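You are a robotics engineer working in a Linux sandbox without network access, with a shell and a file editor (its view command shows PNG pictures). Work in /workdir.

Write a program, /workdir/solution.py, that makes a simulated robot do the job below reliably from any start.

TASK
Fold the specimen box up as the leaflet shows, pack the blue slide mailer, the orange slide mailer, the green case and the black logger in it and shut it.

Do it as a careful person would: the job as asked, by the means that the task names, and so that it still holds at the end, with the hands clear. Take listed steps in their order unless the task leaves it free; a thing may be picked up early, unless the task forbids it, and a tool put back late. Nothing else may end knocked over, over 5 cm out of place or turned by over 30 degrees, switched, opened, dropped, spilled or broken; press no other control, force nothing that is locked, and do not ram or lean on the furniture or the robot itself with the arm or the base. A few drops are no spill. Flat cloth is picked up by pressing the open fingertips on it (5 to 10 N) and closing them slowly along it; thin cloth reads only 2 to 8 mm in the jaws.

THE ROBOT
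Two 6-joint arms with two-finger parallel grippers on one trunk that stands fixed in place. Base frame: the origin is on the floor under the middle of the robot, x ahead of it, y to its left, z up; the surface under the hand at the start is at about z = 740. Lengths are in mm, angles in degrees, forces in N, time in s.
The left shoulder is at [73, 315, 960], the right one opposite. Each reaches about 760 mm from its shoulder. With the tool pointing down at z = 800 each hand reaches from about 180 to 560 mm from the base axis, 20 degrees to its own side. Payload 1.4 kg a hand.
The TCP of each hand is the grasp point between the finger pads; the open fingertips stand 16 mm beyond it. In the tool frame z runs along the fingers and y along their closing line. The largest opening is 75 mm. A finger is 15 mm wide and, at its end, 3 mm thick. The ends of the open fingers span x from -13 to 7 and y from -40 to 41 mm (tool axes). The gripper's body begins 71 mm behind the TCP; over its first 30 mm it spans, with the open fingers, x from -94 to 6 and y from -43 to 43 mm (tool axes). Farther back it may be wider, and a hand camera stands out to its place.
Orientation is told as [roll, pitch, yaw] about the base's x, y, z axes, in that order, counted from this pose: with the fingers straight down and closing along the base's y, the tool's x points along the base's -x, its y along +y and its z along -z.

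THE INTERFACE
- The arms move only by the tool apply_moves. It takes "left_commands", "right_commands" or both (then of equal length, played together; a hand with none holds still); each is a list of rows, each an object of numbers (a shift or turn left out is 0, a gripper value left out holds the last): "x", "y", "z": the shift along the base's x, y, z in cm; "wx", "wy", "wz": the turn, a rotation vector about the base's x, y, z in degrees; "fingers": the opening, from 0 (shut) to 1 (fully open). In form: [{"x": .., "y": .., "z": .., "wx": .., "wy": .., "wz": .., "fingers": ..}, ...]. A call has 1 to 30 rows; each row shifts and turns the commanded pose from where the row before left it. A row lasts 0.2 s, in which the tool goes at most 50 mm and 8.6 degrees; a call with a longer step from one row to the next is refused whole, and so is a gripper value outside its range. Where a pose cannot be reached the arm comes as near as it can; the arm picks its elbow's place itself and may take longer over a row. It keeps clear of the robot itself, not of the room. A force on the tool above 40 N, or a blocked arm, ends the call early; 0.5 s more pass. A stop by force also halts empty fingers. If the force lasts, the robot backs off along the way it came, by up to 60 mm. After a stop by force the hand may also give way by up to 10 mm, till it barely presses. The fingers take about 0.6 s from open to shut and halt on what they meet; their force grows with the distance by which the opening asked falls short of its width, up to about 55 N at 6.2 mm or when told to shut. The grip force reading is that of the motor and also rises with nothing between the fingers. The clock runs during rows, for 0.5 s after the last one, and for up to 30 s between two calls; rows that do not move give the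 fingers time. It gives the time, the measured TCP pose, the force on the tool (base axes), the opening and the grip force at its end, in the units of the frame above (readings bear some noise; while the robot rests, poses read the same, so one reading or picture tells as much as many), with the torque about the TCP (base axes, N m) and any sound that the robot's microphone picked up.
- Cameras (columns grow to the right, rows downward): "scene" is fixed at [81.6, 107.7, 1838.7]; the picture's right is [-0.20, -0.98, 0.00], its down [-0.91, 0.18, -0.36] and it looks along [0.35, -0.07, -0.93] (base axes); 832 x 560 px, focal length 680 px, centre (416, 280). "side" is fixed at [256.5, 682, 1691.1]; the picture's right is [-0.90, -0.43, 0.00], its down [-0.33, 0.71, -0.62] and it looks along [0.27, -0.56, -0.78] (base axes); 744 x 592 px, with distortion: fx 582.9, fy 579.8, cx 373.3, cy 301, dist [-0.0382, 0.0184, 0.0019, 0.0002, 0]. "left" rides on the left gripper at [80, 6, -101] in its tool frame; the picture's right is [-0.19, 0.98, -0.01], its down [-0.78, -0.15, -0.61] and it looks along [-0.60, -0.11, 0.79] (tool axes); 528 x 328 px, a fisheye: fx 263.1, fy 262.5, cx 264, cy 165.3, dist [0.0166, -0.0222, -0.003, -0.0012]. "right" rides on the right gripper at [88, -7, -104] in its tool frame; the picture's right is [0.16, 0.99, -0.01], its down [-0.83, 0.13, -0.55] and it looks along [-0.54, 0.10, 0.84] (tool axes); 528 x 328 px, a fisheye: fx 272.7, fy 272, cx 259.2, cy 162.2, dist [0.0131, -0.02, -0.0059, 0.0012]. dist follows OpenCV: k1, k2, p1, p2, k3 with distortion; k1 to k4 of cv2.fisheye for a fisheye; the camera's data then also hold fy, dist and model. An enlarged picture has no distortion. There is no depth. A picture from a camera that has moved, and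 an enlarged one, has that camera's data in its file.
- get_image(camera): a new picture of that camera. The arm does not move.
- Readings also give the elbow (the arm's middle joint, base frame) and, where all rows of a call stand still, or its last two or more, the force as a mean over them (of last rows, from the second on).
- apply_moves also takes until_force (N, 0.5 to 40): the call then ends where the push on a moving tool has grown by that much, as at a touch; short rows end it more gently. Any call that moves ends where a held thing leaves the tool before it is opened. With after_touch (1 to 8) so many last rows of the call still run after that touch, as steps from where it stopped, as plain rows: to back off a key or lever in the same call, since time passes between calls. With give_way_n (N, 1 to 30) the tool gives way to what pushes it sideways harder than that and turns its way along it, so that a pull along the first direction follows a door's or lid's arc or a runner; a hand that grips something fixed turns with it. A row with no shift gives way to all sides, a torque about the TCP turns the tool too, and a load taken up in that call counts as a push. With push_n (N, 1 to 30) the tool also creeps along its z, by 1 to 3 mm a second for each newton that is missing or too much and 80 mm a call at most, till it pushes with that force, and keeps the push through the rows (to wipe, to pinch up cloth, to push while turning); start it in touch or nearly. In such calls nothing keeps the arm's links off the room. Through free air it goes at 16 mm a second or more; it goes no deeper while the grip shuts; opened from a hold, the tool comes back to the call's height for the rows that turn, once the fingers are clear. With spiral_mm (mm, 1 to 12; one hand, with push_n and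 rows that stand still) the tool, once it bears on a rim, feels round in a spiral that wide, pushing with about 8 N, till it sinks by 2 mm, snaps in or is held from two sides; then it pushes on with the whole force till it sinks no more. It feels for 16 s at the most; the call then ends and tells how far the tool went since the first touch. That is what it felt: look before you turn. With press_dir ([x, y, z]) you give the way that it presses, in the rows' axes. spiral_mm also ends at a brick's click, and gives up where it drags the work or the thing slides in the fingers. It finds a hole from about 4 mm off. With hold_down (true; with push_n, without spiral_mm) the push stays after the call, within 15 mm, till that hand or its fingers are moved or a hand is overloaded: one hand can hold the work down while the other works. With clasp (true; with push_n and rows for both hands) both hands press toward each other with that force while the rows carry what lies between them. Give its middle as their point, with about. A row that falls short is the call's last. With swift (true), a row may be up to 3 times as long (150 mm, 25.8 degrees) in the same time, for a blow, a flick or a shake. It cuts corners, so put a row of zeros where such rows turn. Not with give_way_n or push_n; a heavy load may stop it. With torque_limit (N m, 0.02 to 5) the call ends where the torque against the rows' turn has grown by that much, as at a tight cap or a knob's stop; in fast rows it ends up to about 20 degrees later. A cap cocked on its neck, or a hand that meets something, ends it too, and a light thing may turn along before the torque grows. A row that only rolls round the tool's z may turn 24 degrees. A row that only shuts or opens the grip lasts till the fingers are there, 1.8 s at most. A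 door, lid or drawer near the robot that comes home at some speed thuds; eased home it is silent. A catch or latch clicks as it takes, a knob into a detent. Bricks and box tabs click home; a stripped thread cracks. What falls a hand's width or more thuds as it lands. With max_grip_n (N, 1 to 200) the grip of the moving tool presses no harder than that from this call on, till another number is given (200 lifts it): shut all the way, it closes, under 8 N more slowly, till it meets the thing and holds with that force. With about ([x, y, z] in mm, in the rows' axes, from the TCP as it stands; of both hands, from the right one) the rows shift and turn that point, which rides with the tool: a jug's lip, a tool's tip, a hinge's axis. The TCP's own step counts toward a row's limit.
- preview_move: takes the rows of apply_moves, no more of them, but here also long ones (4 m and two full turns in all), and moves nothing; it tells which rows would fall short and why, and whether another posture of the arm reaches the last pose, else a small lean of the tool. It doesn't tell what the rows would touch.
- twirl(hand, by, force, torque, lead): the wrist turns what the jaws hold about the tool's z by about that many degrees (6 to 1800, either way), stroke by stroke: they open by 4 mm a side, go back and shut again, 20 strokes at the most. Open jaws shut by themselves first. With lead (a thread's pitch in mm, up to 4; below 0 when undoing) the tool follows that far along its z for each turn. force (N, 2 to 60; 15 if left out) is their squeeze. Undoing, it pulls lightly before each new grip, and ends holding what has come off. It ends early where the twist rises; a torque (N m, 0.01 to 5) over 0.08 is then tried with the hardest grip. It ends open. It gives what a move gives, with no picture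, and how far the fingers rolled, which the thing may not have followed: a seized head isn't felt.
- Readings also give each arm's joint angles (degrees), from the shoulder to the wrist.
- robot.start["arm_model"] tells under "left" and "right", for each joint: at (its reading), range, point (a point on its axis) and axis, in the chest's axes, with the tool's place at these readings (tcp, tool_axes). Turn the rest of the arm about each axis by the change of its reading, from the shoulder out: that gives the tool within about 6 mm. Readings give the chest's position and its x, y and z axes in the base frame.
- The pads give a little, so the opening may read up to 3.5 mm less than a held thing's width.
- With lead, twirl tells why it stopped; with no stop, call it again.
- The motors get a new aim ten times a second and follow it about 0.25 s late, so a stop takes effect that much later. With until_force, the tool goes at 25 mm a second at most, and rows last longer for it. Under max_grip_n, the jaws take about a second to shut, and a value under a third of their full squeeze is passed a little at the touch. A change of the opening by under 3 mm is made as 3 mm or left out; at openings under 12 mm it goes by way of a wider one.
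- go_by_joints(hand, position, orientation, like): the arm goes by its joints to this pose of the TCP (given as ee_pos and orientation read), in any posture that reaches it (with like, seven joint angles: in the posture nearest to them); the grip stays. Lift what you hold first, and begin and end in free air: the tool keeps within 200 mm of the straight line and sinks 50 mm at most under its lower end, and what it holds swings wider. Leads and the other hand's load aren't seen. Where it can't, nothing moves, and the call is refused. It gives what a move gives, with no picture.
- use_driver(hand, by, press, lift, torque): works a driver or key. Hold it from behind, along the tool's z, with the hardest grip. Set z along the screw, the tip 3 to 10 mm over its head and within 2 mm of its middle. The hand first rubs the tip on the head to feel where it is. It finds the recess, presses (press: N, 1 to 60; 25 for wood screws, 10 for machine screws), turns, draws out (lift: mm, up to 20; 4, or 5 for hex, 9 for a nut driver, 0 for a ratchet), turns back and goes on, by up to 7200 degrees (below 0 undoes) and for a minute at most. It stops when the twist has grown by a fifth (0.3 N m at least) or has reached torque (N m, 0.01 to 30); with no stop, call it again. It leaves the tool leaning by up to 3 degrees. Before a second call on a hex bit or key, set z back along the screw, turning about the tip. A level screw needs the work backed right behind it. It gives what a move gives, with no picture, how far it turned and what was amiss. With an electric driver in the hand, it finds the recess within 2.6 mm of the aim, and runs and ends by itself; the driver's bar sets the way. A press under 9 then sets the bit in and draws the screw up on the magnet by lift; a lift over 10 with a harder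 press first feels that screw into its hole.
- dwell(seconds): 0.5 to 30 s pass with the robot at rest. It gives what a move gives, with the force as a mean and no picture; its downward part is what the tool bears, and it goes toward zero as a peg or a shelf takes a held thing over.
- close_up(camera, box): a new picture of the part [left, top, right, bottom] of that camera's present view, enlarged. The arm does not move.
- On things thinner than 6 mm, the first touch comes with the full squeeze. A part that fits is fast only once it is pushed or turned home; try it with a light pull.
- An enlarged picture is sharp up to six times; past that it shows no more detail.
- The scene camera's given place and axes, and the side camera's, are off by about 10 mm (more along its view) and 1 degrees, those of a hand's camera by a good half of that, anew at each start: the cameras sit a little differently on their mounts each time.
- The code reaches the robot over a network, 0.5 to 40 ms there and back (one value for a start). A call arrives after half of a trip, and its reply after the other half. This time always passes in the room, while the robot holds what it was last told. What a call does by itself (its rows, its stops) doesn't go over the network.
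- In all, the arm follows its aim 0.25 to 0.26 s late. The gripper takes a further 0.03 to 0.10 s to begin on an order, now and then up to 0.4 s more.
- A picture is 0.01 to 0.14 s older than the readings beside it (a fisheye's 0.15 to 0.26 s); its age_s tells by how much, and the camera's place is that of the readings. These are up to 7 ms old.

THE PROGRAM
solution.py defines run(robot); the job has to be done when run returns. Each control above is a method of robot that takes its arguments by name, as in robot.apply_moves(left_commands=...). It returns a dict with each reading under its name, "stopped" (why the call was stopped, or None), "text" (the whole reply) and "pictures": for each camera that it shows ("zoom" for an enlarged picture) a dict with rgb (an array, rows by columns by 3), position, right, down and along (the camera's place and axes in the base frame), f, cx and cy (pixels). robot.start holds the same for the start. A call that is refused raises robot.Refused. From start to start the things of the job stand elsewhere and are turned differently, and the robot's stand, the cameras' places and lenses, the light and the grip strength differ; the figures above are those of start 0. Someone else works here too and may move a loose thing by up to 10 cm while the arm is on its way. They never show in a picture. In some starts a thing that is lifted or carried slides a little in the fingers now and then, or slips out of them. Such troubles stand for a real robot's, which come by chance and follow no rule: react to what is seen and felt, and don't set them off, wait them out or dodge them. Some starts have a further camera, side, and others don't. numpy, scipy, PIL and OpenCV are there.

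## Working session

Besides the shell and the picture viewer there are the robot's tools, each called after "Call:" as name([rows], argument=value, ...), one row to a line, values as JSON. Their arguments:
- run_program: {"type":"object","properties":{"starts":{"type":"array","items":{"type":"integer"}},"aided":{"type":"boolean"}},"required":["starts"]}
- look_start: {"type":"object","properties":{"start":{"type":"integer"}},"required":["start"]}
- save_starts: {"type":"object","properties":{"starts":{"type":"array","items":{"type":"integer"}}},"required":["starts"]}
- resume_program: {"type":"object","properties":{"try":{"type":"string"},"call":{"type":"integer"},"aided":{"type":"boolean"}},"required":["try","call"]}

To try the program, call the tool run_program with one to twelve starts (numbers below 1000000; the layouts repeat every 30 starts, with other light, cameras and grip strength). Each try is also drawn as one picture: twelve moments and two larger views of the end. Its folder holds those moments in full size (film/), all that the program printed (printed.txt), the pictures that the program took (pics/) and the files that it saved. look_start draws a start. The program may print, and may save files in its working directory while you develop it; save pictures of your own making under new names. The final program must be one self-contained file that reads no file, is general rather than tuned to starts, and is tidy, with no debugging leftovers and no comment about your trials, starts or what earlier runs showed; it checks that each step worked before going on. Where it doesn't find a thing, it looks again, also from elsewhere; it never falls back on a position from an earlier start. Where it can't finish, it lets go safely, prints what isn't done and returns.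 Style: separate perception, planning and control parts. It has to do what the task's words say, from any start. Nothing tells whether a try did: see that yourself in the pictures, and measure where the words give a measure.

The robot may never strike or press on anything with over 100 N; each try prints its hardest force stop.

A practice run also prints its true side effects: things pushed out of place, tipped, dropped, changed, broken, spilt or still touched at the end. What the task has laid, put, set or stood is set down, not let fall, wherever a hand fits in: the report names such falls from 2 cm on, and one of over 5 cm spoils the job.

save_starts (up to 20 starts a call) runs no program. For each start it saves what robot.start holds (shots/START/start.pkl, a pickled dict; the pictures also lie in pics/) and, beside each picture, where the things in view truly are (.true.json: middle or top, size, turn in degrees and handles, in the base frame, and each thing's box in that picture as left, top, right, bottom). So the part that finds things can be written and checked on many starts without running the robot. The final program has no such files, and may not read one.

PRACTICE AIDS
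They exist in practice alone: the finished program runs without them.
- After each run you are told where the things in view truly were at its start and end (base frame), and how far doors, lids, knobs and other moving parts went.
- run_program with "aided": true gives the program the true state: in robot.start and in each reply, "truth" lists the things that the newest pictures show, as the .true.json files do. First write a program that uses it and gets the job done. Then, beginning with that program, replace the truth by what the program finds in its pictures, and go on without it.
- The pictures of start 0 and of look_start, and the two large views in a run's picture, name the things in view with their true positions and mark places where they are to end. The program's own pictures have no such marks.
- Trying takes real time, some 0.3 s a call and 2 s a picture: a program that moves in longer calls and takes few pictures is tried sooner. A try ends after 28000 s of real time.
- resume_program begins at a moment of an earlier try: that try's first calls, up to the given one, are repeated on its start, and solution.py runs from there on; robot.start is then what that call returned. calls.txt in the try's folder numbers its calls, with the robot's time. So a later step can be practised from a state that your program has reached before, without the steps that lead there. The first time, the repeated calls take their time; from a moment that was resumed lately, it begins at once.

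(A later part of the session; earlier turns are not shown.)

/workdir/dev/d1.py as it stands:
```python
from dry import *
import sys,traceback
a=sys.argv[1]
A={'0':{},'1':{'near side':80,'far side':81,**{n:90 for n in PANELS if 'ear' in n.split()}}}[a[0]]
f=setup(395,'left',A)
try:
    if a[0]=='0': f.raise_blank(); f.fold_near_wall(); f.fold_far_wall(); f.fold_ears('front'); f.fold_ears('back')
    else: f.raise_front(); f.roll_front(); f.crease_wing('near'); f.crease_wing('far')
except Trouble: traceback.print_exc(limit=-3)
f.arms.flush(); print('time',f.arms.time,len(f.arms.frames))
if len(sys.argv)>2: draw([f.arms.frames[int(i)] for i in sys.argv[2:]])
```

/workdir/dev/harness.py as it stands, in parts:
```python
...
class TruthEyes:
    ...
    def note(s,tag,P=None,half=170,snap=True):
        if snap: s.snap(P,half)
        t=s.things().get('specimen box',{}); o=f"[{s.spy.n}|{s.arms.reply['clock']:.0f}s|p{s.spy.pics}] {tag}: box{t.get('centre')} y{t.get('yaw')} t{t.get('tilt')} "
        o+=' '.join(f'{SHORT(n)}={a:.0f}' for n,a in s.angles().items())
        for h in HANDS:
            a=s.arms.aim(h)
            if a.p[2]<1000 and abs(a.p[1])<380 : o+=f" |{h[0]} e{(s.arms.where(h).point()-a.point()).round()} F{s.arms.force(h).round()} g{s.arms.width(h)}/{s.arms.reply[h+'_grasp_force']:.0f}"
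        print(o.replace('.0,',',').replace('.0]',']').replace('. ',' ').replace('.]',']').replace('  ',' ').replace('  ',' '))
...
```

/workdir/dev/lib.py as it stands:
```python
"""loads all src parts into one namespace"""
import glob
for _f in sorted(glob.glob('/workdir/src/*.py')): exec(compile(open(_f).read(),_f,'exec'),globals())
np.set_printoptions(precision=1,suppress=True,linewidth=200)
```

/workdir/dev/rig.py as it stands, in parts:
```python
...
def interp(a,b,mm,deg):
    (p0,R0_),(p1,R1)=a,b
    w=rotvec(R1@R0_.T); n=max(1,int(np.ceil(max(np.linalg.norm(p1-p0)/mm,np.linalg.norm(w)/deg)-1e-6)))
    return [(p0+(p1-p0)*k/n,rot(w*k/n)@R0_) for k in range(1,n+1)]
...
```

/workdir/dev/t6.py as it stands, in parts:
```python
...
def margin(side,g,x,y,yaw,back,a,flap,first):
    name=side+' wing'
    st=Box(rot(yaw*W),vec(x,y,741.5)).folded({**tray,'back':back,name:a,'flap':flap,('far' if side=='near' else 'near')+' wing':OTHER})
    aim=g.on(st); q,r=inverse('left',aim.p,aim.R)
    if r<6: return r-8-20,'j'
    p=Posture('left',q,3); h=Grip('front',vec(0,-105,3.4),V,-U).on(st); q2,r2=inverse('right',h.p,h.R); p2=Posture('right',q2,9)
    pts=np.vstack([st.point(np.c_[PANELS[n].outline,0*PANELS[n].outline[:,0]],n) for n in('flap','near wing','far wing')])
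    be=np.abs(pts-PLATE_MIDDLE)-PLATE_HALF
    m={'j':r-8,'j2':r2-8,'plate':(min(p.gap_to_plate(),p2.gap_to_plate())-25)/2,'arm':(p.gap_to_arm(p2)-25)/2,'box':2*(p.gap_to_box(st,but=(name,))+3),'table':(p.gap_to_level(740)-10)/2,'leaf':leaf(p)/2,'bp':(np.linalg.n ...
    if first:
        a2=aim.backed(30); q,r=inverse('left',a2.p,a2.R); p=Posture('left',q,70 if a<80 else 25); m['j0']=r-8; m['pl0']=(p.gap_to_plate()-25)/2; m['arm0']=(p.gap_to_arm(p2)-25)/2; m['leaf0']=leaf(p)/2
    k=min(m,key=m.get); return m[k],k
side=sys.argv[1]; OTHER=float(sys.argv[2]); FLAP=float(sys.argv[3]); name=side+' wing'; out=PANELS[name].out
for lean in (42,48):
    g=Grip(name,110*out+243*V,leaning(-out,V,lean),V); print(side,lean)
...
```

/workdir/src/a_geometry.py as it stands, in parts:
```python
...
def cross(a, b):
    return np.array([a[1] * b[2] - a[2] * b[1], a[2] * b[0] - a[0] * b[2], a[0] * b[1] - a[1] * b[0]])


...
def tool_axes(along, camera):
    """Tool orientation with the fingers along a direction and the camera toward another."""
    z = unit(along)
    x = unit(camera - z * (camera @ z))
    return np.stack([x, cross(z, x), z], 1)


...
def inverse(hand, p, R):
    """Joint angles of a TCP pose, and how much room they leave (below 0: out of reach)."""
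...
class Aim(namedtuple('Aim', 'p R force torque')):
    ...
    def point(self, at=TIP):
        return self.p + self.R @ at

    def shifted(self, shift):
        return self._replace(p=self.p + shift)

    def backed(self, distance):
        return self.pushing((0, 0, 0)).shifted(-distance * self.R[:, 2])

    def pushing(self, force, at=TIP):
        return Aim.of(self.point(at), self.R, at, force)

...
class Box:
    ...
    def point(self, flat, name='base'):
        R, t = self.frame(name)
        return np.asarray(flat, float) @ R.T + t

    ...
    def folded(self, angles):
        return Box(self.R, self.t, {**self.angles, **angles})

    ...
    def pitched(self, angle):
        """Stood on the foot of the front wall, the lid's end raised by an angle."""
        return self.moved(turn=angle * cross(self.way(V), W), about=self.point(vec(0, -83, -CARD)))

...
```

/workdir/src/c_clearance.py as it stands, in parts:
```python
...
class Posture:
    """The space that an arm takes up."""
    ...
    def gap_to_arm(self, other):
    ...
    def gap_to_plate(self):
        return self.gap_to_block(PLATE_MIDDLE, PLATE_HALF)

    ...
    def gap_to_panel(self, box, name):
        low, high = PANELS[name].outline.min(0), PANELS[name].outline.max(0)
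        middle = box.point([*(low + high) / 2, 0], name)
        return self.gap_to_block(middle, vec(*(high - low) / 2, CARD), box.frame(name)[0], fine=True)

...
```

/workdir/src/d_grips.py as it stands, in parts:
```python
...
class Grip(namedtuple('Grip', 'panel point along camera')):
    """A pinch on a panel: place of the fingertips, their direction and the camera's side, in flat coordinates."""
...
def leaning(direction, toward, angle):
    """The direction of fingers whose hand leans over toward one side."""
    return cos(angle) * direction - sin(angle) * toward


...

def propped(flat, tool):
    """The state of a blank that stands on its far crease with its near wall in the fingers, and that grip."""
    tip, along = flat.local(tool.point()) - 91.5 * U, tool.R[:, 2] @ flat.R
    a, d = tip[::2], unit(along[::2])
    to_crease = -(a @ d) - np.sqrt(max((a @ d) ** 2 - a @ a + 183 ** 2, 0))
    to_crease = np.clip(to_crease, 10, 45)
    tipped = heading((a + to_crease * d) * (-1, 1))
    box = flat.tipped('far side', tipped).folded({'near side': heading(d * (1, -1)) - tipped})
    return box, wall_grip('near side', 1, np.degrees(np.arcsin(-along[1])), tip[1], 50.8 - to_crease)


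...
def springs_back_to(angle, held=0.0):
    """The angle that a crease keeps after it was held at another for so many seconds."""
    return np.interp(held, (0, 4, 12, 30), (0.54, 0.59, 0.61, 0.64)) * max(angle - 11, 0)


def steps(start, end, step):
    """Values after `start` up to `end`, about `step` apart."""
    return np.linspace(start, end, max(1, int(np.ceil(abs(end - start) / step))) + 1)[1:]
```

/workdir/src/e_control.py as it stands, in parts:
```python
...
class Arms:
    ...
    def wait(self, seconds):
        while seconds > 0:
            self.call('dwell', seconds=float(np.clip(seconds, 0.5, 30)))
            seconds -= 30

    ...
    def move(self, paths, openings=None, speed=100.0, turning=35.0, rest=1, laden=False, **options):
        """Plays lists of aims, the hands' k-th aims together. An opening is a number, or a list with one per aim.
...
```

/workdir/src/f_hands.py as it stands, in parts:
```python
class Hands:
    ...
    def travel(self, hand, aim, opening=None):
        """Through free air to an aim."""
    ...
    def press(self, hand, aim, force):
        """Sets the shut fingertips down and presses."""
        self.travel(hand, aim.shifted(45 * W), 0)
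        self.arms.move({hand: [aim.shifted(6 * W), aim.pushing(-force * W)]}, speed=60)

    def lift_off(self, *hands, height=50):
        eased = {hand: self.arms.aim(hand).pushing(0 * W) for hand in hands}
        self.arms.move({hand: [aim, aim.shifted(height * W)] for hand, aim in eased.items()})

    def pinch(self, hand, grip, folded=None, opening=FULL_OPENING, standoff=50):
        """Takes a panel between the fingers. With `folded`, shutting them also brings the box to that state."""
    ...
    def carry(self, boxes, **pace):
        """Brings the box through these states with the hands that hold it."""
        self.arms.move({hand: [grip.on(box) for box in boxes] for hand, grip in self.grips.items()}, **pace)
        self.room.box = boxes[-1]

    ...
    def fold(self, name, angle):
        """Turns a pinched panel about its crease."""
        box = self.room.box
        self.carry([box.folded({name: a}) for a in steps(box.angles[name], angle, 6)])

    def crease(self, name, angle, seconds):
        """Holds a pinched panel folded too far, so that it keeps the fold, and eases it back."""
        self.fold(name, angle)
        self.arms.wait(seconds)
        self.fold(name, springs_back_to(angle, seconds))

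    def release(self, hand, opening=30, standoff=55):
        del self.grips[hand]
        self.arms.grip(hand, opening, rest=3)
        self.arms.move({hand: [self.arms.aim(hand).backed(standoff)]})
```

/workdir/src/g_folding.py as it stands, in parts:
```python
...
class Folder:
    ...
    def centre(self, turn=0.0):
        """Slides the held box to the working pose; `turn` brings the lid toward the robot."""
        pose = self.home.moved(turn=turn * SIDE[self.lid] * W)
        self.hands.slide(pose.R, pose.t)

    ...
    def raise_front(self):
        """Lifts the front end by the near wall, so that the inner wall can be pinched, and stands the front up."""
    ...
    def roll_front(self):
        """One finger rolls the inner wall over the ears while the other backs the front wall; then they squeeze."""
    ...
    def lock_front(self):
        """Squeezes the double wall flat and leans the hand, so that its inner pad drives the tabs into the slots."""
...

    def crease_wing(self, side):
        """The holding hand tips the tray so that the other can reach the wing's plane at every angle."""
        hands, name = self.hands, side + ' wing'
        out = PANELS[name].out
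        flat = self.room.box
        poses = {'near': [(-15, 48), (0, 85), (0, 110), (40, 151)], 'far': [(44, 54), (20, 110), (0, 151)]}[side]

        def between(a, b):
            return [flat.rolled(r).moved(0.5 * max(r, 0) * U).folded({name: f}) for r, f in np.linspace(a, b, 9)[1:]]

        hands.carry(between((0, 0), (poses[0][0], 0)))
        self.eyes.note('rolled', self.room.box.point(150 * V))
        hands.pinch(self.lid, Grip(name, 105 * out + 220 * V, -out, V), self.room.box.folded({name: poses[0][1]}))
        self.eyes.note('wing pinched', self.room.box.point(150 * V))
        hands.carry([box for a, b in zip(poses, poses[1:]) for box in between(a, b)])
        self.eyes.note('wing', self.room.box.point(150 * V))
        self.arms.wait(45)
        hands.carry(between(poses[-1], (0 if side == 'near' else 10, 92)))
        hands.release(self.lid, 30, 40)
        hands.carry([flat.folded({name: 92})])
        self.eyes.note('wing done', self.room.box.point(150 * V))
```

```bash
cd /workdir/dev; python3 - <<'E'
s=open('t6.py').read()
s=s[:s.index('for lean in (42')]+'''for lean in (15,28,40):
    g=Grip(name,110*out+236*V,leaning(-out,V,lean),V); print(side,lean)
    for x in (395,):
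      for a in (40,52,64,152):
        res=[]
        for y,yaw,back in itertools.product((-60,0,),range(-20,50,10),(8,16,) if a<100 else (0,)):
            m,k=margin(side,g,x,y,yaw,back,a,FLAP,a<100); res.append((round(m),k,y,yaw,back))
        print('  ',x,a,*[f'{m}{k}(y{y} yaw{yaw} p{b})' for m,k,y,yaw,b in sorted(res)[::-1][:5]])
'''
s=s.replace("'back':back,","").replace("+' wing':OTHER})","+' wing':OTHER}).pitched(back)")
open('t7.py','w').write(s)
E
python3 t7.py far 90 0 > /tmp/a & python3 t7.py near 0 0 >/tmp/b; wait; cat /tmp/a /tmp/b
```

```text
far 15
   395 40 -6j0(y0 yaw40 p8) -6bp(y-60 yaw40 p8) -24j(y-60 yaw40 p16) -28j(y0 yaw40 p16) -31j(y-60 yaw30 p8)
   395 52 -3j0(y-60 yaw30 p8) -6j0(y0 yaw30 p8) -6bp(y0 yaw40 p8) -6bp(y-60 yaw40 p8) -8bp(y0 yaw40 p16)
   395 64 1bp(y0 yaw30 p8) 1bp(y-60 yaw30 p8) -2j0(y-60 yaw20 p8) -3j0(y0 yaw20 p8) -5j0(y0 yaw30 p16)
   395 152 -1table(y0 yaw-10 p0) -1table(y0 yaw-20 p0) -1table(y-60 yaw-10 p0) -1table(y-60 yaw-20 p0) -23j(y-60 yaw0 p0)
far 28
   395 40 -5j0(y-60 yaw30 p8) -6bp(y0 yaw40 p8) -6bp(y-60 yaw40 p8) -8bp(y0 yaw40 p16) -8bp(y-60 yaw40 p16)
   395 52 1bp(y0 yaw30 p8) 1bp(y-60 yaw30 p8) -2j0(y-60 yaw30 p16) -6bp(y0 yaw40 p8) -6bp(y-60 yaw40 p8)
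   395 64 9j0(y-60 yaw20 p8) 5j0(y0 yaw20 p8) 1bp(y0 yaw30 p16) 1bp(y0 yaw30 p8) 1bp(y-60 yaw30 p16)
   395 152 -2table(y0 yaw-10 p0) -2table(y0 yaw-20 p0) -2table(y-60 yaw-10 p0) -2table(y-60 yaw-20 p0) -27j(y-60 yaw30 p0)
far 40
   395 40 1bp(y-60 yaw30 p16) 1bp(y-60 yaw30 p8) -2j0(y0 yaw30 p8) -6bp(y0 yaw40 p8) -6bp(y-60 yaw40 p8)
   395 52 3j0(y-60 yaw20 p8) 1bp(y0 yaw30 p16) 1bp(y0 yaw30 p8) 1bp(y-60 yaw30 p16) 1bp(y-60 yaw30 p8)
   395 64 20j0(y-60 yaw20 p8) 12j0(y0 yaw20 p8) 9j0(y-60 yaw20 p16) 3j0(y0 yaw20 p16) 1bp(y0 yaw30 p16)
   395 152 -3table(y0 yaw-10 p0) -3table(y-60 yaw-10 p0) -10leaf(y-60 yaw-20 p0) -23j(y0 yaw-20 p0) -24j(y0 yaw0 p0)
near 15
   395 40 0j0(y-60 yaw-20 p16) -5pl0(y-60 yaw-10 p16) -6j0(y-60 yaw-20 p8) -20pl0(y-60 yaw0 p16) -23j(y0 yaw-20 p16)
   395 52 15j0(y-60 yaw-20 p16) 9j0(y-60 yaw-20 p8) 6j0(y0 yaw-20 p16) 4pl0(y0 yaw-10 p16) 4pl0(y-60 yaw-10 p16)
   395 64 23j(y-60 yaw-20 p16) 18j0(y-60 yaw-20 p8) 17pl0(y0 yaw-10 p16) 17pl0(y-60 yaw-10 p16) 16pl0(y-60 yaw-10 p8)
   395 152 -1table(y0 yaw30 p0) -1table(y-60 yaw30 p0) -1table(y-60 yaw20 p0) -3table(y0 yaw20 p0) -13plate(y0 yaw40 p0)
near 28
   395 40 3j0(y-60 yaw-20 p16) -1j0(y-60 yaw-20 p8) -23j(y-60 yaw0 p16) -23j(y-60 yaw-10 p16) -24j(y0 yaw20 p8)
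   395 52 8j0(y-60 yaw-20 p16) 6pl0(y0 yaw-10 p16) 6pl0(y-60 yaw-10 p16) 4j0(y-60 yaw-20 p8) 1j0(y-60 yaw-10 p8)
   395 64 21pl0(y-60 yaw-10 p16) 16j0(y0 yaw-10 p16) 15j(y-60 yaw-10 p8) 13j0(y-60 yaw-20 p16) 8pl0(y0 yaw0 p16)
   395 152 -2table(y0 yaw30 p0) -2table(y-60 yaw30 p0) -2table(y-60 yaw20 p0) -4table(y0 yaw20 p0) -10plate(y0 yaw40 p0)
near 40
   395 40 -23j(y-60 yaw-10 p16) -24j(y0 yaw20 p16) -25j(y-60 yaw20 p8) -25j(y-60 yaw10 p16) -26j(y0 yaw-10 p16)
   395 52 9pl0(y-60 yaw-10 p16) 3j(y-60 yaw-10 p8) -5pl0(y0 yaw0 p16) -5pl0(y-60 yaw0 p16) -5j0(y0 yaw-10 p16)
   395 64 20j0(y-60 yaw-10 p16) 12j0(y-60 yaw-10 p8) 9pl0(y0 yaw0 p16) 9pl0(y-60 yaw0 p16) 3j0(y0 yaw-10 p16)
   395 152 -3table(y0 yaw30 p0) -3table(y-60 yaw30 p0) -3table(y-60 yaw20 p0) -5plate(y0 yaw40 p0) -5plate(y-60 yaw40 p0)
```

```bash
cd /workdir/dev; cat > t8.py <<'E'
from lib import *
import itertools,sys
tray={n:90 for n in PANELS if n.split()[-1] in('side','ear','front','ridge','inner')}
A=list(range(0,160,10))
for side in ('near','far'):
  name=side+' wing'; out=PANELS[name].out
  for lean in (55,65,75,90):
    g=Grip(name,113*out+243*V,leaning(-out,V,lean),V-out)
    st=Box(np.eye(3),vec(395,0,741.5)).folded({**tray,'back':50,name:153})
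    class Pp(Posture):
        def __init__(s,aim):
            s.ends=np.zeros((len(CAPSULES),2,3)); fr={3:(0,aim.R),4:(1.5,aim.R),5:(-1.5,aim.R*vec(1,-1,1))}
            for i,l in enumerate(CAPSULE_LINK):
                if l in fr: s.ends[i]=aim.p+fr[l][0]*aim.R[:,1]+CAPSULE_ENDS[i]@fr[l][1].T
            s.fingers=np.vstack([FINGER_SKIN@fr[l][1].T+aim.p+fr[l][0]*aim.R[:,1] for l in(4,5)])
    P=Pp(g.on(st)); print(side,lean,'flap gap',round(P.gap_to_panel(st,'flap')),'lid gap',round(P.gap_to_panel(st,'lid')))
    for yaw in (-10,0,10,20,30):
        b=Box(rot(yaw*W),vec(390,0,741.5)).folded({**tray,'back':48}); s=[]
        for a in A[::2]+[153]:
            st=b.folded({name:a}); aim=g.on(st); q,r=inverse('left',aim.p,aim.R); r0=inverse('left',*aim.backed(35)[:2])[1]
            s.append(f'{min(r,r0 if a<=100 else 99):4.0f}/{Posture("left",q,40).gap_to_plate():<4.0f}')
        print('   yaw',f'{yaw:3}',*s)
E
python3 t8.py
```

```text
near 55 flap gap -7 lid gap 2
   yaw -10  -58/12    -25/12      4/34     24/69     31/110    18/146    12/158    -1/170    -9/178 
   yaw   0  -28/-25     3/-16    18/11     34/51     32/94     21/116    18/128     8/140     3/148 
   yaw  10   -9/-49     6/-25    21/7      35/40     33/69     24/88     24/100    17/112    14/120 
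   yaw  20    3/-56    17/-25    29/-2     39/27     32/47     27/64     30/77     27/88     25/90  
   yaw  30   21/-56    32/-28    39/-8     35/11     31/29     29/45     36/57     37/68     38/73  
near 65 flap gap -13 lid gap -1
   yaw -10  -60/26    -39/25     -9/45     13/80     30/120    20/147    17/158     7/170     2/177 
   yaw   0  -48/-18    -9/-10    17/24     33/61     35/94     26/115    25/127    18/135    14/135 
   yaw  10   -5/-43     6/-11    19/17     31/46     38/67     31/86     33/95     27/95     25/95  
   yaw  20   -0/-43    12/-17    23/3      33/28     40/45     35/62     40/67     38/67     37/68  
   yaw  30   14/-43    24/-22    32/-9     39/10     40/27     38/42     46/56     45/58     42/59  
near 75 flap gap -18 lid gap -1
   yaw -10  -49/40    -52/38    -22/59      2/91     21/127    22/145    23/157    16/159    12/156 
   yaw   0  -61/-7    -26/4       1/36     22/71     36/94     30/112    33/115    27/109    25/107 
   yaw  10  -21/-30     8/-2     18/24     27/47     37/64     37/77     42/70     38/67     37/68  
   yaw  20   -0/-30     9/-11    18/6      27/25     33/43     39/42     42/40     44/43     44/46  
   yaw  30    8/-35    17/-21    24/-7     30/9      34/24     36/33     36/35     35/40     32/45  
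near 90 flap gap -14 lid gap -1
   yaw -10  -38/64    -61/61    -42/79    -17/107     5/132    21/141    30/143    30/124    29/117 
   yaw   0  -57/15    -50/25    -23/52      1/79     23/93     33/104    44/86     43/71     43/66  
   yaw  10  -51/-12   -21/11      5/32     25/49     30/59     34/53     38/34     40/26     41/28  
   yaw  20   -4/-16     8/-4     13/11     18/21     22/26     25/6      27/-1     28/9      28/18  
   yaw  30    4/-26     9/-18    14/-4     17/6      20/-7     21/-7     21/-1     20/9      18/18  
far 55 flap gap -7 lid gap 2
   yaw -10  -87/213   -79/218   -63/223   -39/228   -16/233    19/271    16/230    -1/197   -14/186 
   yaw   0  -61/215   -56/222   -43/227   -23/232    -3/284    24/254    27/208    10/170    -2/154 
   yaw  10  -35/217   -32/225   -27/231   -22/269     8/253    28/227    38/188    22/145    10/124 
   yaw  20  -33/221   -30/224   -17/223    -1/221    15/216    30/195    51/168    36/121    24/97  
   yaw  30   -1/171    -1/174     3/176    11/175    20/171    32/164    52/138    36/100    25/73  
far 65 flap gap -13 lid gap -1
   yaw -10  -70/218   -64/223   -50/228   -29/233   -15/266    18/277    11/237    -8/208   -21/196 
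   yaw   0  -43/220   -39/226   -28/232   -19/237     6/282    26/258    22/214     4/178    -9/162 
   yaw  10  -28/222   -25/230   -22/247    -0/248    17/249    32/226    33/191    16/150     4/130 
   yaw  20   -3/197    -2/196     4/196    13/197    25/199    37/192    45/169    30/124    18/100 
   yaw  30   16/150    15/148    18/148    23/148    31/150    40/151    46/137    32/101    23/74  
far 75 flap gap -18 lid gap -1
   yaw -10  -51/222   -46/227   -35/231   -19/236    -7/278    15/284     5/246   -15/219   -29/210 
   yaw   0  -23/225   -21/230   -18/236    -5/282    13/279    26/261    16/221    -3/188   -17/173 
   yaw  10   -5/221    -3/219     4/221    14/228    24/237    35/225    28/195     9/157    -4/138 
   yaw  20   17/173    17/169    20/170    26/174    34/183    42/189    40/171    23/129    11/106 
   yaw  30   32/129    31/123    32/121    36/123    41/130    48/139    41/136    30/104    23/78  
far 90 flap gap -14 lid gap -1
   yaw -10  -18/228   -16/231   -13/234   -14/265     0/286     7/294    -7/261   -30/238   -45/230 
   yaw   0   10/231    10/231    13/241    16/259    20/273    21/263     5/231   -18/203   -33/191 
   yaw  10   30/184    30/181    31/188    32/203    35/224    33/224    17/202    -4/169   -19/154 
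   yaw  20   44/140    44/133    44/135    45/147    47/165    46/184    31/172    11/137    -3/119 
   yaw  30   48/100    49/88     50/85     49/93     46/109    41/129    36/135    27/109    14/87  
```

```bash
cd /workdir/dev; cat > t9.py <<'E'
from lib import *
tray={n:90 for n in PANELS if n.split()[-1] in('side','ear','front','ridge','inner')}
def row(tag,g,ang,states):
    for yaw in (0,12,24):
        b=Box(rot(yaw*W),vec(390,0,741.5)).folded({**tray,**ang}); s=[]
        for k,(p,bk,*fl) in enumerate(states):
            st=b.folded({'back':bk,**({'flap':fl[0]} if fl else {})}).pitched(p); aim=g.on(st); q,r=inverse('left',aim.p,aim.R); q0,r0=inverse('left',*aim.backed(35)[:2])
            P=Posture('left',q0 if p else q,70 if p else 3); h=Grip('front',vec(0,-105,3.4),V,-U).on(st); P2=Posture('right',inverse('right',*h[:2])[0],9)
            s.append(f'{min(r,r0 if p else 99):4.0f}/{P.gap_to_plate():3.0f}/{P.gap_to_arm(P2):<4.0f}')
        print(tag,'yaw',f'{yaw:3}',*s)
S=[(15,-3),(22,-3),(30,-3),(0,30),(0,50),(0,70),(0,90)]
for side in ('near','far'):
  name=side+' wing'; out=PANELS[name].out
  for a in (30,50): row(f'{side} {a}',Grip(name,113*out+243*V,leaning(-out,V,68),V-out),{name:a},S)
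for cam in (-U,U):
  for lean in (0,25):
    for a in (12,35): row(f'flap{a} c{cam[0]:.0f} l{lean}',Grip('flap',vec(0,304,0),leaning(-V,-U,lean),cam),{'flap':a},S)
print()
for lean in (0,25): row(f'flapfold l{lean}',Grip('flap',vec(0,304,0),leaning(-V,-U,lean),-U),{},[(0,48,0),(0,48,60),(0,48,90),(0,48,110),(0,30,110),(0,30,125),(0,10,125)])
E
python3 t9.py
```

```text
near 30 yaw   0  -60/-24/330   -61/ -4/330   -33/ 43/330   -22/-10/264     7/ 23/217    24/ 43/153    29/ 36/75  
near 30 yaw  12  -42/-56/330   -25/-25/330     6/ 20/330    -8/-33/264    15/ 21/217    44/ 40/127    21/ 36/30  
near 30 yaw  24  -73/-57/330    -7/-35/330     8/ -0/317    -7/-42/264    23/  7/194    39/ 40/81     11/ 40/-17 
near 50 yaw   0  -49/  7/324   -29/ 37/324    -5/ 73/324     2/ 25/253    27/ 56/191    40/ 67/113    19/ 51/44  
near 50 yaw  12  -28/-33/324     4/ -3/324    17/ 40/324     2/ -5/253    27/ 45/191    37/ 63/92     10/ 54/2   
near 50 yaw  24  -40/-52/324     0/-19/324    16/ 17/304     1/-21/253    32/ 32/161    31/ 62/46      0/ 62/-42 
far 30 yaw   0  -41/206/298   -38/219/302   -35/233/303   -24/219/211   -21/231/145   -36/229/77    -60/212/33  
far 30 yaw  12  -29/203/313   -22/207/313   -24/228/313     4/204/233    -2/232/164   -20/234/92    -47/218/44  
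far 30 yaw  24    5/114/313     8/123/313     7/156/313    28/128/241    19/174/176    -5/236/103   -32/224/52  
far 50 yaw   0  -34/216/305   -32/230/307   -30/244/307   -18/227/196   -17/236/121   -28/228/48    -55/205/-6  
far 50 yaw  12   -4/203/312    -2/208/312    -5/228/312    18/207/209     8/234/134   -19/234/57    -47/211/6   
far 50 yaw  24   21/115/312    21/123/312    16/156/312    38/130/222    24/175/147    -5/236/66    -36/217/17  
flap12 c-1 l0 yaw   0   -6/111/367    -2/126/367    -0/167/367    22/118/295    23/165/233    12/204/147   -19/212/45  
flap12 c-1 l0 yaw  12   15/ 21/367    16/ 61/367    16/124/367    40/ 52/295    34/130/247    17/186/150   -15/208/44  
flap12 c-1 l0 yaw  24   25/-17/367    29/ 46/367    26/ 84/367    32/ 25/295    41/113/249    21/166/149   -13/200/43  
flap35 c-1 l0 yaw   0   16/125/343    13/157/343     8/202/343    30/133/266    19/177/189    -3/201/102   -36/164/-20 
flap35 c-1 l0 yaw  12   31/ 60/343    26/112/343    18/166/343    41/ 84/281    24/150/203    -3/189/88    -40/164/-30 
flap35 c-1 l0 yaw  24   32/ 42/343    33/ 74/343    24/111/343    38/ 60/287    27/133/195    -2/170/72    -43/169/-36 
flap12 c-1 l25 yaw   0   20/ 50/364    26/ 60/364    33/101/364    37/ 66/295    52/100/239    43/135/157    21/145/49  
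flap12 c-1 l25 yaw  12   20/-28/364    26/ 17/364    33/ 78/364    26/  3/295    38/ 71/249    41/121/156    13/140/39  
flap12 c-1 l25 yaw  24    6/-39/364     8/ 12/364    17/ 53/364     6/-11/295    29/ 64/249    36/113/155     4/138/17  
flap35 c-1 l25 yaw   0   40/ 54/341    48/ 83/341    42/129/341    47/ 71/285    50/108/206    29/133/103    -6/132/-36 
flap35 c-1 l25 yaw  12   27/  1/341    32/ 54/341    42/111/341    30/ 22/287    48/ 84/206    21/122/84    -23/131/-51 
flap35 c-1 l25 yaw  24    7/  1/341    17/ 38/341    31/ 95/341    17/ 12/287    42/ 75/190    12/115/60    -39/126/-65 
flap12 c1 l0 yaw   0   -8/127/367   -20/128/367   -34/143/367   -33/127/295   -60/150/239   -39/179/156   -19/186/42  
flap12 c1 l0 yaw  12  -14/ 42/367   -29/ 47/367   -47/ 81/367   -44/ 54/295   -46/105/250   -22/155/155    -5/180/25  
flap12 c1 l0 yaw  24  -19/-37/367   -41/-12/367   -55/ 53/367   -62/-11/295   -22/ 76/250    -2/138/144    -6/175/7   
flap35 c1 l0 yaw   0  -34/128/343   -43/138/343   -54/169/343   -52/131/285   -48/158/209   -26/177/83    -29/173/-51 
flap35 c1 l0 yaw  12  -44/ 47/343   -56/ 71/343   -59/122/343   -57/ 69/287   -31/122/196   -10/161/72    -44/171/-64 
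flap35 c1 l0 yaw  24  -59/-19/343   -58/ 39/343   -37/100/343   -34/ 23/287    -9/ 97/179     0/148/54    -46/164/-63 
flap12 c1 l25 yaw   0  -41/ 68/364   -53/ 80/364   -59/ 96/364   -59/ 93/295   -47/106/239   -31/133/164   -17/140/48  
flap12 c1 l25 yaw  12  -59/-21/364   -51/  8/364   -53/ 39/364   -46/ 30/295   -26/ 60/249   -10/108/159     1/132/24  
flap12 c1 l25 yaw  24  -46/-58/364   -53/-36/364   -18/ 24/364   -16/-28/295     3/ 33/249    12/ 91/128     9/126/1   
flap35 c1 l25 yaw   0  -55/ 80/341   -62/ 88/341   -59/113/341   -58/ 95/287   -43/114/218   -26/131/107    -9/127/-1  
flap35 c1 l25 yaw  12  -58/  8/341   -53/ 23/341   -38/ 69/341   -39/ 33/287   -20/ 76/202    -5/113/83     -8/126/-15 
flap35 c1 l25 yaw  24  -43/-49/341   -16/  1/341    -2/ 59/341    -6/-21/287     8/ 49/180    14/ 99/63    -21/126/-37 

flapfold l0 yaw   0   22/148/249    11/169/133   -11/141/11    -37/120/-33     4/117/42    -14/110/12     24/110/86  
flapfold l0 yaw  12   37/105/258    11/147/124   -16/125/17    -38/106/-29    -1/ 90/45    -18/ 87/15     19/ 75/89  
flapfold l0 yaw  24   39/ 86/258    10/132/106   -18/114/17    -38/ 97/-29    -4/ 69/46    -18/ 68/18     16/ 46/90  
flapfold l25 yaw   0   46/ 88/249    43/101/135    24/ 84/16     -0/ 71/2      34/ 65/59     23/ 65/37     38/ 65/93  
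flapfold l25 yaw  12   31/ 53/258    34/ 79/114     7/ 63/11    -17/ 49/-11    22/ 30/58      4/ 32/30     39/ 23/89  
flapfold l25 yaw  24   18/ 46/258    24/ 68/98     -6/ 50/17    -26/ 35/-13     8/  3/56     -7/  7/27     30/-11/80  
```

```bash
cd /workdir; python3 - <<'E'
p='src/g_folding.py'; s=open(p).read()
a=s.index("    def crease_wing")
s=s[:a]+'''    def raise_lid(self):
        """Tips the tray by its front wall, so that the flap can be pinched, and stands back wall and lid up."""
        hands = self.hands
        self.eyes.see()
        hands.pinch(self.front, FRONT_GRIP, opening=45, standoff=45)
        self.centre()
        flat = self.room.box
        hands.carry([flat.pitched(a) for a in steps(0, 20, 4)])
        self.room.box = self.room.box.folded({'back': -3})
        self.eyes.note('pitched', self.room.box.point(150 * V), 230)
        hands.pinch(self.lid, FLAP_GRIP, self.room.box.folded({'flap': 12}), standoff=40)
        self.eyes.note('flap pinched', self.room.box.point(150 * V), 230)
        hands.carry([flat.folded({'back': 30 - 1.65 * a, 'flap': 8}).pitched(a) for a in steps(20, 0, 4)])
        hands.carry([flat.folded({'back': a, 'lid': 4, 'flap': 0}) for a in steps(30, 92, 6)])
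        self.eyes.note('lid up', self.room.box.point(100 * V), 200)
        self.arms.wait(8)
        hands.carry([flat.folded({'back': a}) for a in steps(92, springs_back_to(90, 8), 6)])
        hands.release(self.lid, 40, 45)
        self.eyes.note('lid raised', self.room.box.point(100 * V), 200)

    def crease_wing(self, side):
        """The holding hand turns the tray so that the other can follow the wing all the way."""
        hands, name = self.hands, side + ' wing'
        self.centre({'near': 7, 'far': 24}[side])
        self.eyes.see()
        hands.pinch(self.lid, wing_grip(name), self.room.box.folded({name: {'near': 50, 'far': 30}[side]}), standoff=45)
        self.eyes.note('wing pinched', self.room.box.point(150 * V + 80 * W))
        hands.fold(name, 156)
        self.eyes.note('wing', self.room.box.point(150 * V + 80 * W))
        hands.crease(name, 156, 30)
        hands.release(self.lid, 30, 50)
        self.eyes.note('wing done', self.room.box.point(150 * V + 80 * W))

    def crease_flap(self):
        hands = self.hands
        self.centre()
        self.eyes.see()
        box = self.room.box
        hands.pinch(self.lid, FLAP_GRIP, opening=60, standoff=40)
        start, back = box.angles['flap'], box.angles['back']
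        hands.carry([box.folded({'flap': a, 'back': np.interp(a, (60, 110), (back, 32))}) for a in steps(start, 110, 6)])
        self.eyes.note('flap', self.room.box.point(150 * V + 80 * W))
        hands.carry([box.folded({'flap': a, 'back': np.interp(a, (55, 110), (back, 32))}) for a in steps(110, 55, 6)])
        hands.release(self.lid, 30, 45)
        hands.release(self.front, 35, 50)
        self.eyes.note('flap done', self.room.box.point(150 * V + 80 * W))

    def lower_lid(self):
        """One fingertip holds the tray by its front wall while another pushes the lid over, wings inside."""
        hands, hand = self.hands, self.lid
        self.eyes.see()
        box = self.room.box
        steady = box.aim(vec(0, -76, 53), leaning(-W, -V, 42), -U)
        hands.press(self.front, steady, 16)

        def finger(back, lid, gap=0.0):
            state = box.folded({'back': back, 'lid': lid})
            lean = np.interp(back + lid, (45, 100, 150), (68, 40, 42))
            R = tool_axes(box.way(leaning(leaning(-W, V, lean), -U, np.interp(back + lid, (60, 150), (25, 0)))), box.way(-U))
            reach = np.interp(back + lid, (110, 150), (245, 215))
            return Aim.of(state.point(vec(0, reach, -CARD - 2 - gap), 'lid'), R, force=state.way(W, 'lid') * (0 if gap else 2))

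        back, lid = box.angles['back'], box.angles['lid']
        start = finger(back, lid, 15)
        hands.travel(hand, start.backed(55), 0)
        self.arms.move({hand: [start] + [finger(a, lid + (a - back) / 8) for a in steps(back, 90, 5)]}, speed=70)
        self.eyes.note('upright', box.point(80 * W))
        for a, b in ((lid + 6, 42), (42, 62)):
            self.arms.move({hand: [finger(90, a) for a in steps(a, b, 5)],
                            self.front: [steady.pushing(box.way(vec(0, 2, -16)))]}, speed=50)
            self.eyes.note('lowering', box.point(80 * W))
        self.room.box = box.folded({'back': 90, 'lid': 62})
        self.arms.move({self.front: [steady, steady.shifted(box.way(vec(0, -60, 12)))]})

    def tuck_flap(self):
        """The front hand straddles the lid's edge, folds the flap in against the other hand's stop and shuts the lid."""
        hands, arms, hand = self.hands, self.arms, self.front
        self.eyes.see()
        box = self.room.box

        def straddle(lid, flap, gap=0.0, push=0.0):
            """One fingertip lies on the lid and the other on the flap."""
            state = box.folded({'back': 90, 'lid': lid, 'flap': flap})
            top, face = state.point(vec(0, 258, -CARD - gap), 'lid'), state.point(vec(0, 308, -CARD - gap), 'flap')
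            along = cross(box.way(U), top - face)
            R = tool_axes(along * -np.sign(along[2]), box.way(-U))
            return Aim.of((top + face) / 2, R, force=box.way(vec(0, push, 0 if gap else -2))), np.linalg.norm(top - face)

        def play(moves, **others):
            arms.move({hand: [aim for aim, _ in moves], **others}, {hand: [opening for _, opening in moves]}, speed=40)

        lid, flap = box.angles['lid'], box.angles['flap']
        R = tool_axes(box.way(leaning(-W, -V, 35)), box.way(-U))
        inner_tip = TIP + np.sign(R[:, 1] @ box.way(V)) * 35 * V
        hold = Aim.of(box.point(vec(0, 270, -CARD), 'lid'), R, inner_tip)
        hands.travel(hand, hold.shifted(35 * W), 70)
        lower = Aim.of(box.folded({'back': 90, 'lid': 70}).point(vec(0, 270, -CARD), 'lid'), R, inner_tip, -2 * W)
        arms.move({hand: [hold, lower]}, speed=40)
        self.eyes.note('taken', box.point(60 * W))
        self.room.box = box.folded({'back': 90, 'lid': 70})
        stop = box.aim(vec(0, 84, 36), leaning(-W, V, 55), V, at=TIP - 6 * U)
        arms.move({self.lid: [arms.aim(self.lid).backed(40)]})
        hands.travel(self.lid, stop.shifted(box.way(vec(0, 35, 15))), 70)
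        arms.move({self.lid: [stop.shifted(box.way(12 * V)), stop]}, speed=40)
        self.eyes.note('stop', box.point(60 * W))
        angles = steps(flap, 108, 8)
        pushes = np.interp(angles, (flap, 108), (1, 8))
        play([straddle(68, a, push=push) for a, push in zip(angles, pushes)],
             **{self.lid: [stop.pushing(box.way(-push * V)) for push in pushes]})
        self.eyes.note('flap in', box.point(60 * W))
        play([straddle(a, 108, push=8) for a in steps(68, 79, 3)])
        self.eyes.note('tucked', box.point(60 * W))
        R = tool_axes(box.way(leaning(-W, -V, 20)), box.way(-U))
        inner_tip = TIP + np.sign(R[:, 1] @ box.way(V)) * 30 * V
        down = [Aim.of(box.folded({'back': 90, 'lid': a}).point(vec(0, 258, -CARD), 'lid'), R, inner_tip, -force * W)
                for a, force in ((80, 2), (85, 4), (90, 6), (90, 14))]
        arms.move({hand: down, self.lid: [stop]}, {hand: [60]}, speed=30)
        self.eyes.note('shut', box.point(60 * W))
        arms.move({self.lid: [stop.backed(60)]})
        arms.wait(20)
        hands.lift_off(hand, height=70)
        self.eyes.note('off', box.point(60 * W))
        arms.wait(10)
        self.eyes.note('later', box.point(60 * W))
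'''
open(p,'w').write(s)
p='src/d_grips.py'; s=open(p).read()
s=s.replace('''def propped(''','''def wing_grip(name):
    """On a wing's front end."""
    out = PANELS[name].out
    return Grip(name, 113 * out + 243 * V, leaning(-out, V, 68), V - out)


FRONT_GRIP = Grip('front', vec(0, -105, 3.4), V, -U)            # on the finished, double front wall
FLAP_GRIP = Grip('flap', vec(0, 304, 0), leaning(-V, -U, 25), -U)


def propped(''')
open(p,'w').write(s)
p='dev/d1.py'; s=open(p).read()
s=s.replace("if 'ear' in n.split()}}}","if 'ear' in n.split()}},'2':{n:90 for n in PANELS if n.split()[-1] in('side','ear','front','ridge','inner')}}")
s=s.replace("    else: f.raise_front(); f.roll_front(); f.crease_wing('near'); f.crease_wing('far')","    elif a[0]=='1': f.raise_front(); f.roll_front(); f.lock_front()\n    else: f.raise_lid(); f.crease_wing('near'); f.crease_wing('far'); f.crease_flap(); f.lower_lid(); f.tuck_flap()")
open(p,'w').write(s)
E
cd dev; python3 d1.py 1; python3 d1.py 2
```

```text
27 lock_front:183 | r far front ear -3 fing
30 lock_front:189 | r far front ear -0 fing
31 lock_front:190 | arms -4 j5/j5b, r far front ear -0 fing
32 lock_front:192 | r far front ear -0 fing
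33 lock_front:183 | r far front ear -0 fing
36 lock_front:189 | r far front ear -0 fing
37 lock_front:190 | arms -4 j5/j5b, r far front ear -0 fing
38 lock_front:192 | r far front ear -0 fing
39 lock_front:183 | r far front ear -0 fing
42 lock_front:189 | r far front ear -0 fing
43 lock_front:190 | arms -4 j5/j5b, r far front ear -0 fing
44 lock_front:192 | r far front ear -0 fing
45 lock_front:183 | r far front ear -0 fing
48 lock_front:189 | r far front ear -0 fing
49 lock_front:190 | arms -4 j5/j5b, r far front ear -0 fing
50 lock_front:192 | r far front ear -0 fing
time 107.40000000000033 59
15 pinch:44<crease_wing:231 | l plate -7 
17 carry:51<fold:63<crease_wing:233 | l lid -1 fing, l flap -22 body
18 carry:51<fold:63<crease:67 | l lid -1 fing, l flap -22 body
19 carry:51<fold:63<crease:69 | l lid -1 fing, l flap -14 body
23 travel:17<pinch:43<crease_wing:231 | l room -5 [ -2.  35.  70.  84.  56. -23.]
26 carry:51<fold:63<crease_wing:233 | l lid -1 fing, l flap -22 body
27 carry:51<fold:63<crease:67 | l lid -1 fing, l flap -22 body
28 carry:51<fold:63<crease:69 | l lid -1 fing, l flap -14 body
44 lower_lid:271 | l lid -3 fing, l flap -17 body
46 lower_lid:274 | l flap -25 body, l far wing -14 body, l near wing -1 body
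52 tuck_flap:309 | l table -3 
53 play:295<tuck_flap:313 | l table -3 
55 tuck_flap:322 | l table -3 , r lid -3 fing, r flap -3 fing
56 tuck_flap:324 | r lid -3 fing, r flap -3 fing
57 lift_off:30<tuck_flap:326 | r lid -3 fing, r flap -3 fing
time 232.39999999999793 58
```

```bash
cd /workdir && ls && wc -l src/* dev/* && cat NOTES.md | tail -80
```

```text
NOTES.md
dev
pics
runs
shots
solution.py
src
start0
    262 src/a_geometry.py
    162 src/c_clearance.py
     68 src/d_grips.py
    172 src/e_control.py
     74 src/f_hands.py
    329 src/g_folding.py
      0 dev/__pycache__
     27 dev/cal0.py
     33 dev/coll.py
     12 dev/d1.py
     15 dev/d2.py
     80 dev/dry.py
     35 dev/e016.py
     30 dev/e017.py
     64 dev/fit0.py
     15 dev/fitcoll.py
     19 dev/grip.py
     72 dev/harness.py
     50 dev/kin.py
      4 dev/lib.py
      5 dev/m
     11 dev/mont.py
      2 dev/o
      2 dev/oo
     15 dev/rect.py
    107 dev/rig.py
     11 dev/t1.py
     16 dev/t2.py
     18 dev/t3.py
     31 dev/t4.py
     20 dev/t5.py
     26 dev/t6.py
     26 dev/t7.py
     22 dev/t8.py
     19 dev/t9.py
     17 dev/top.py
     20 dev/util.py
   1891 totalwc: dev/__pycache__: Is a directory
```

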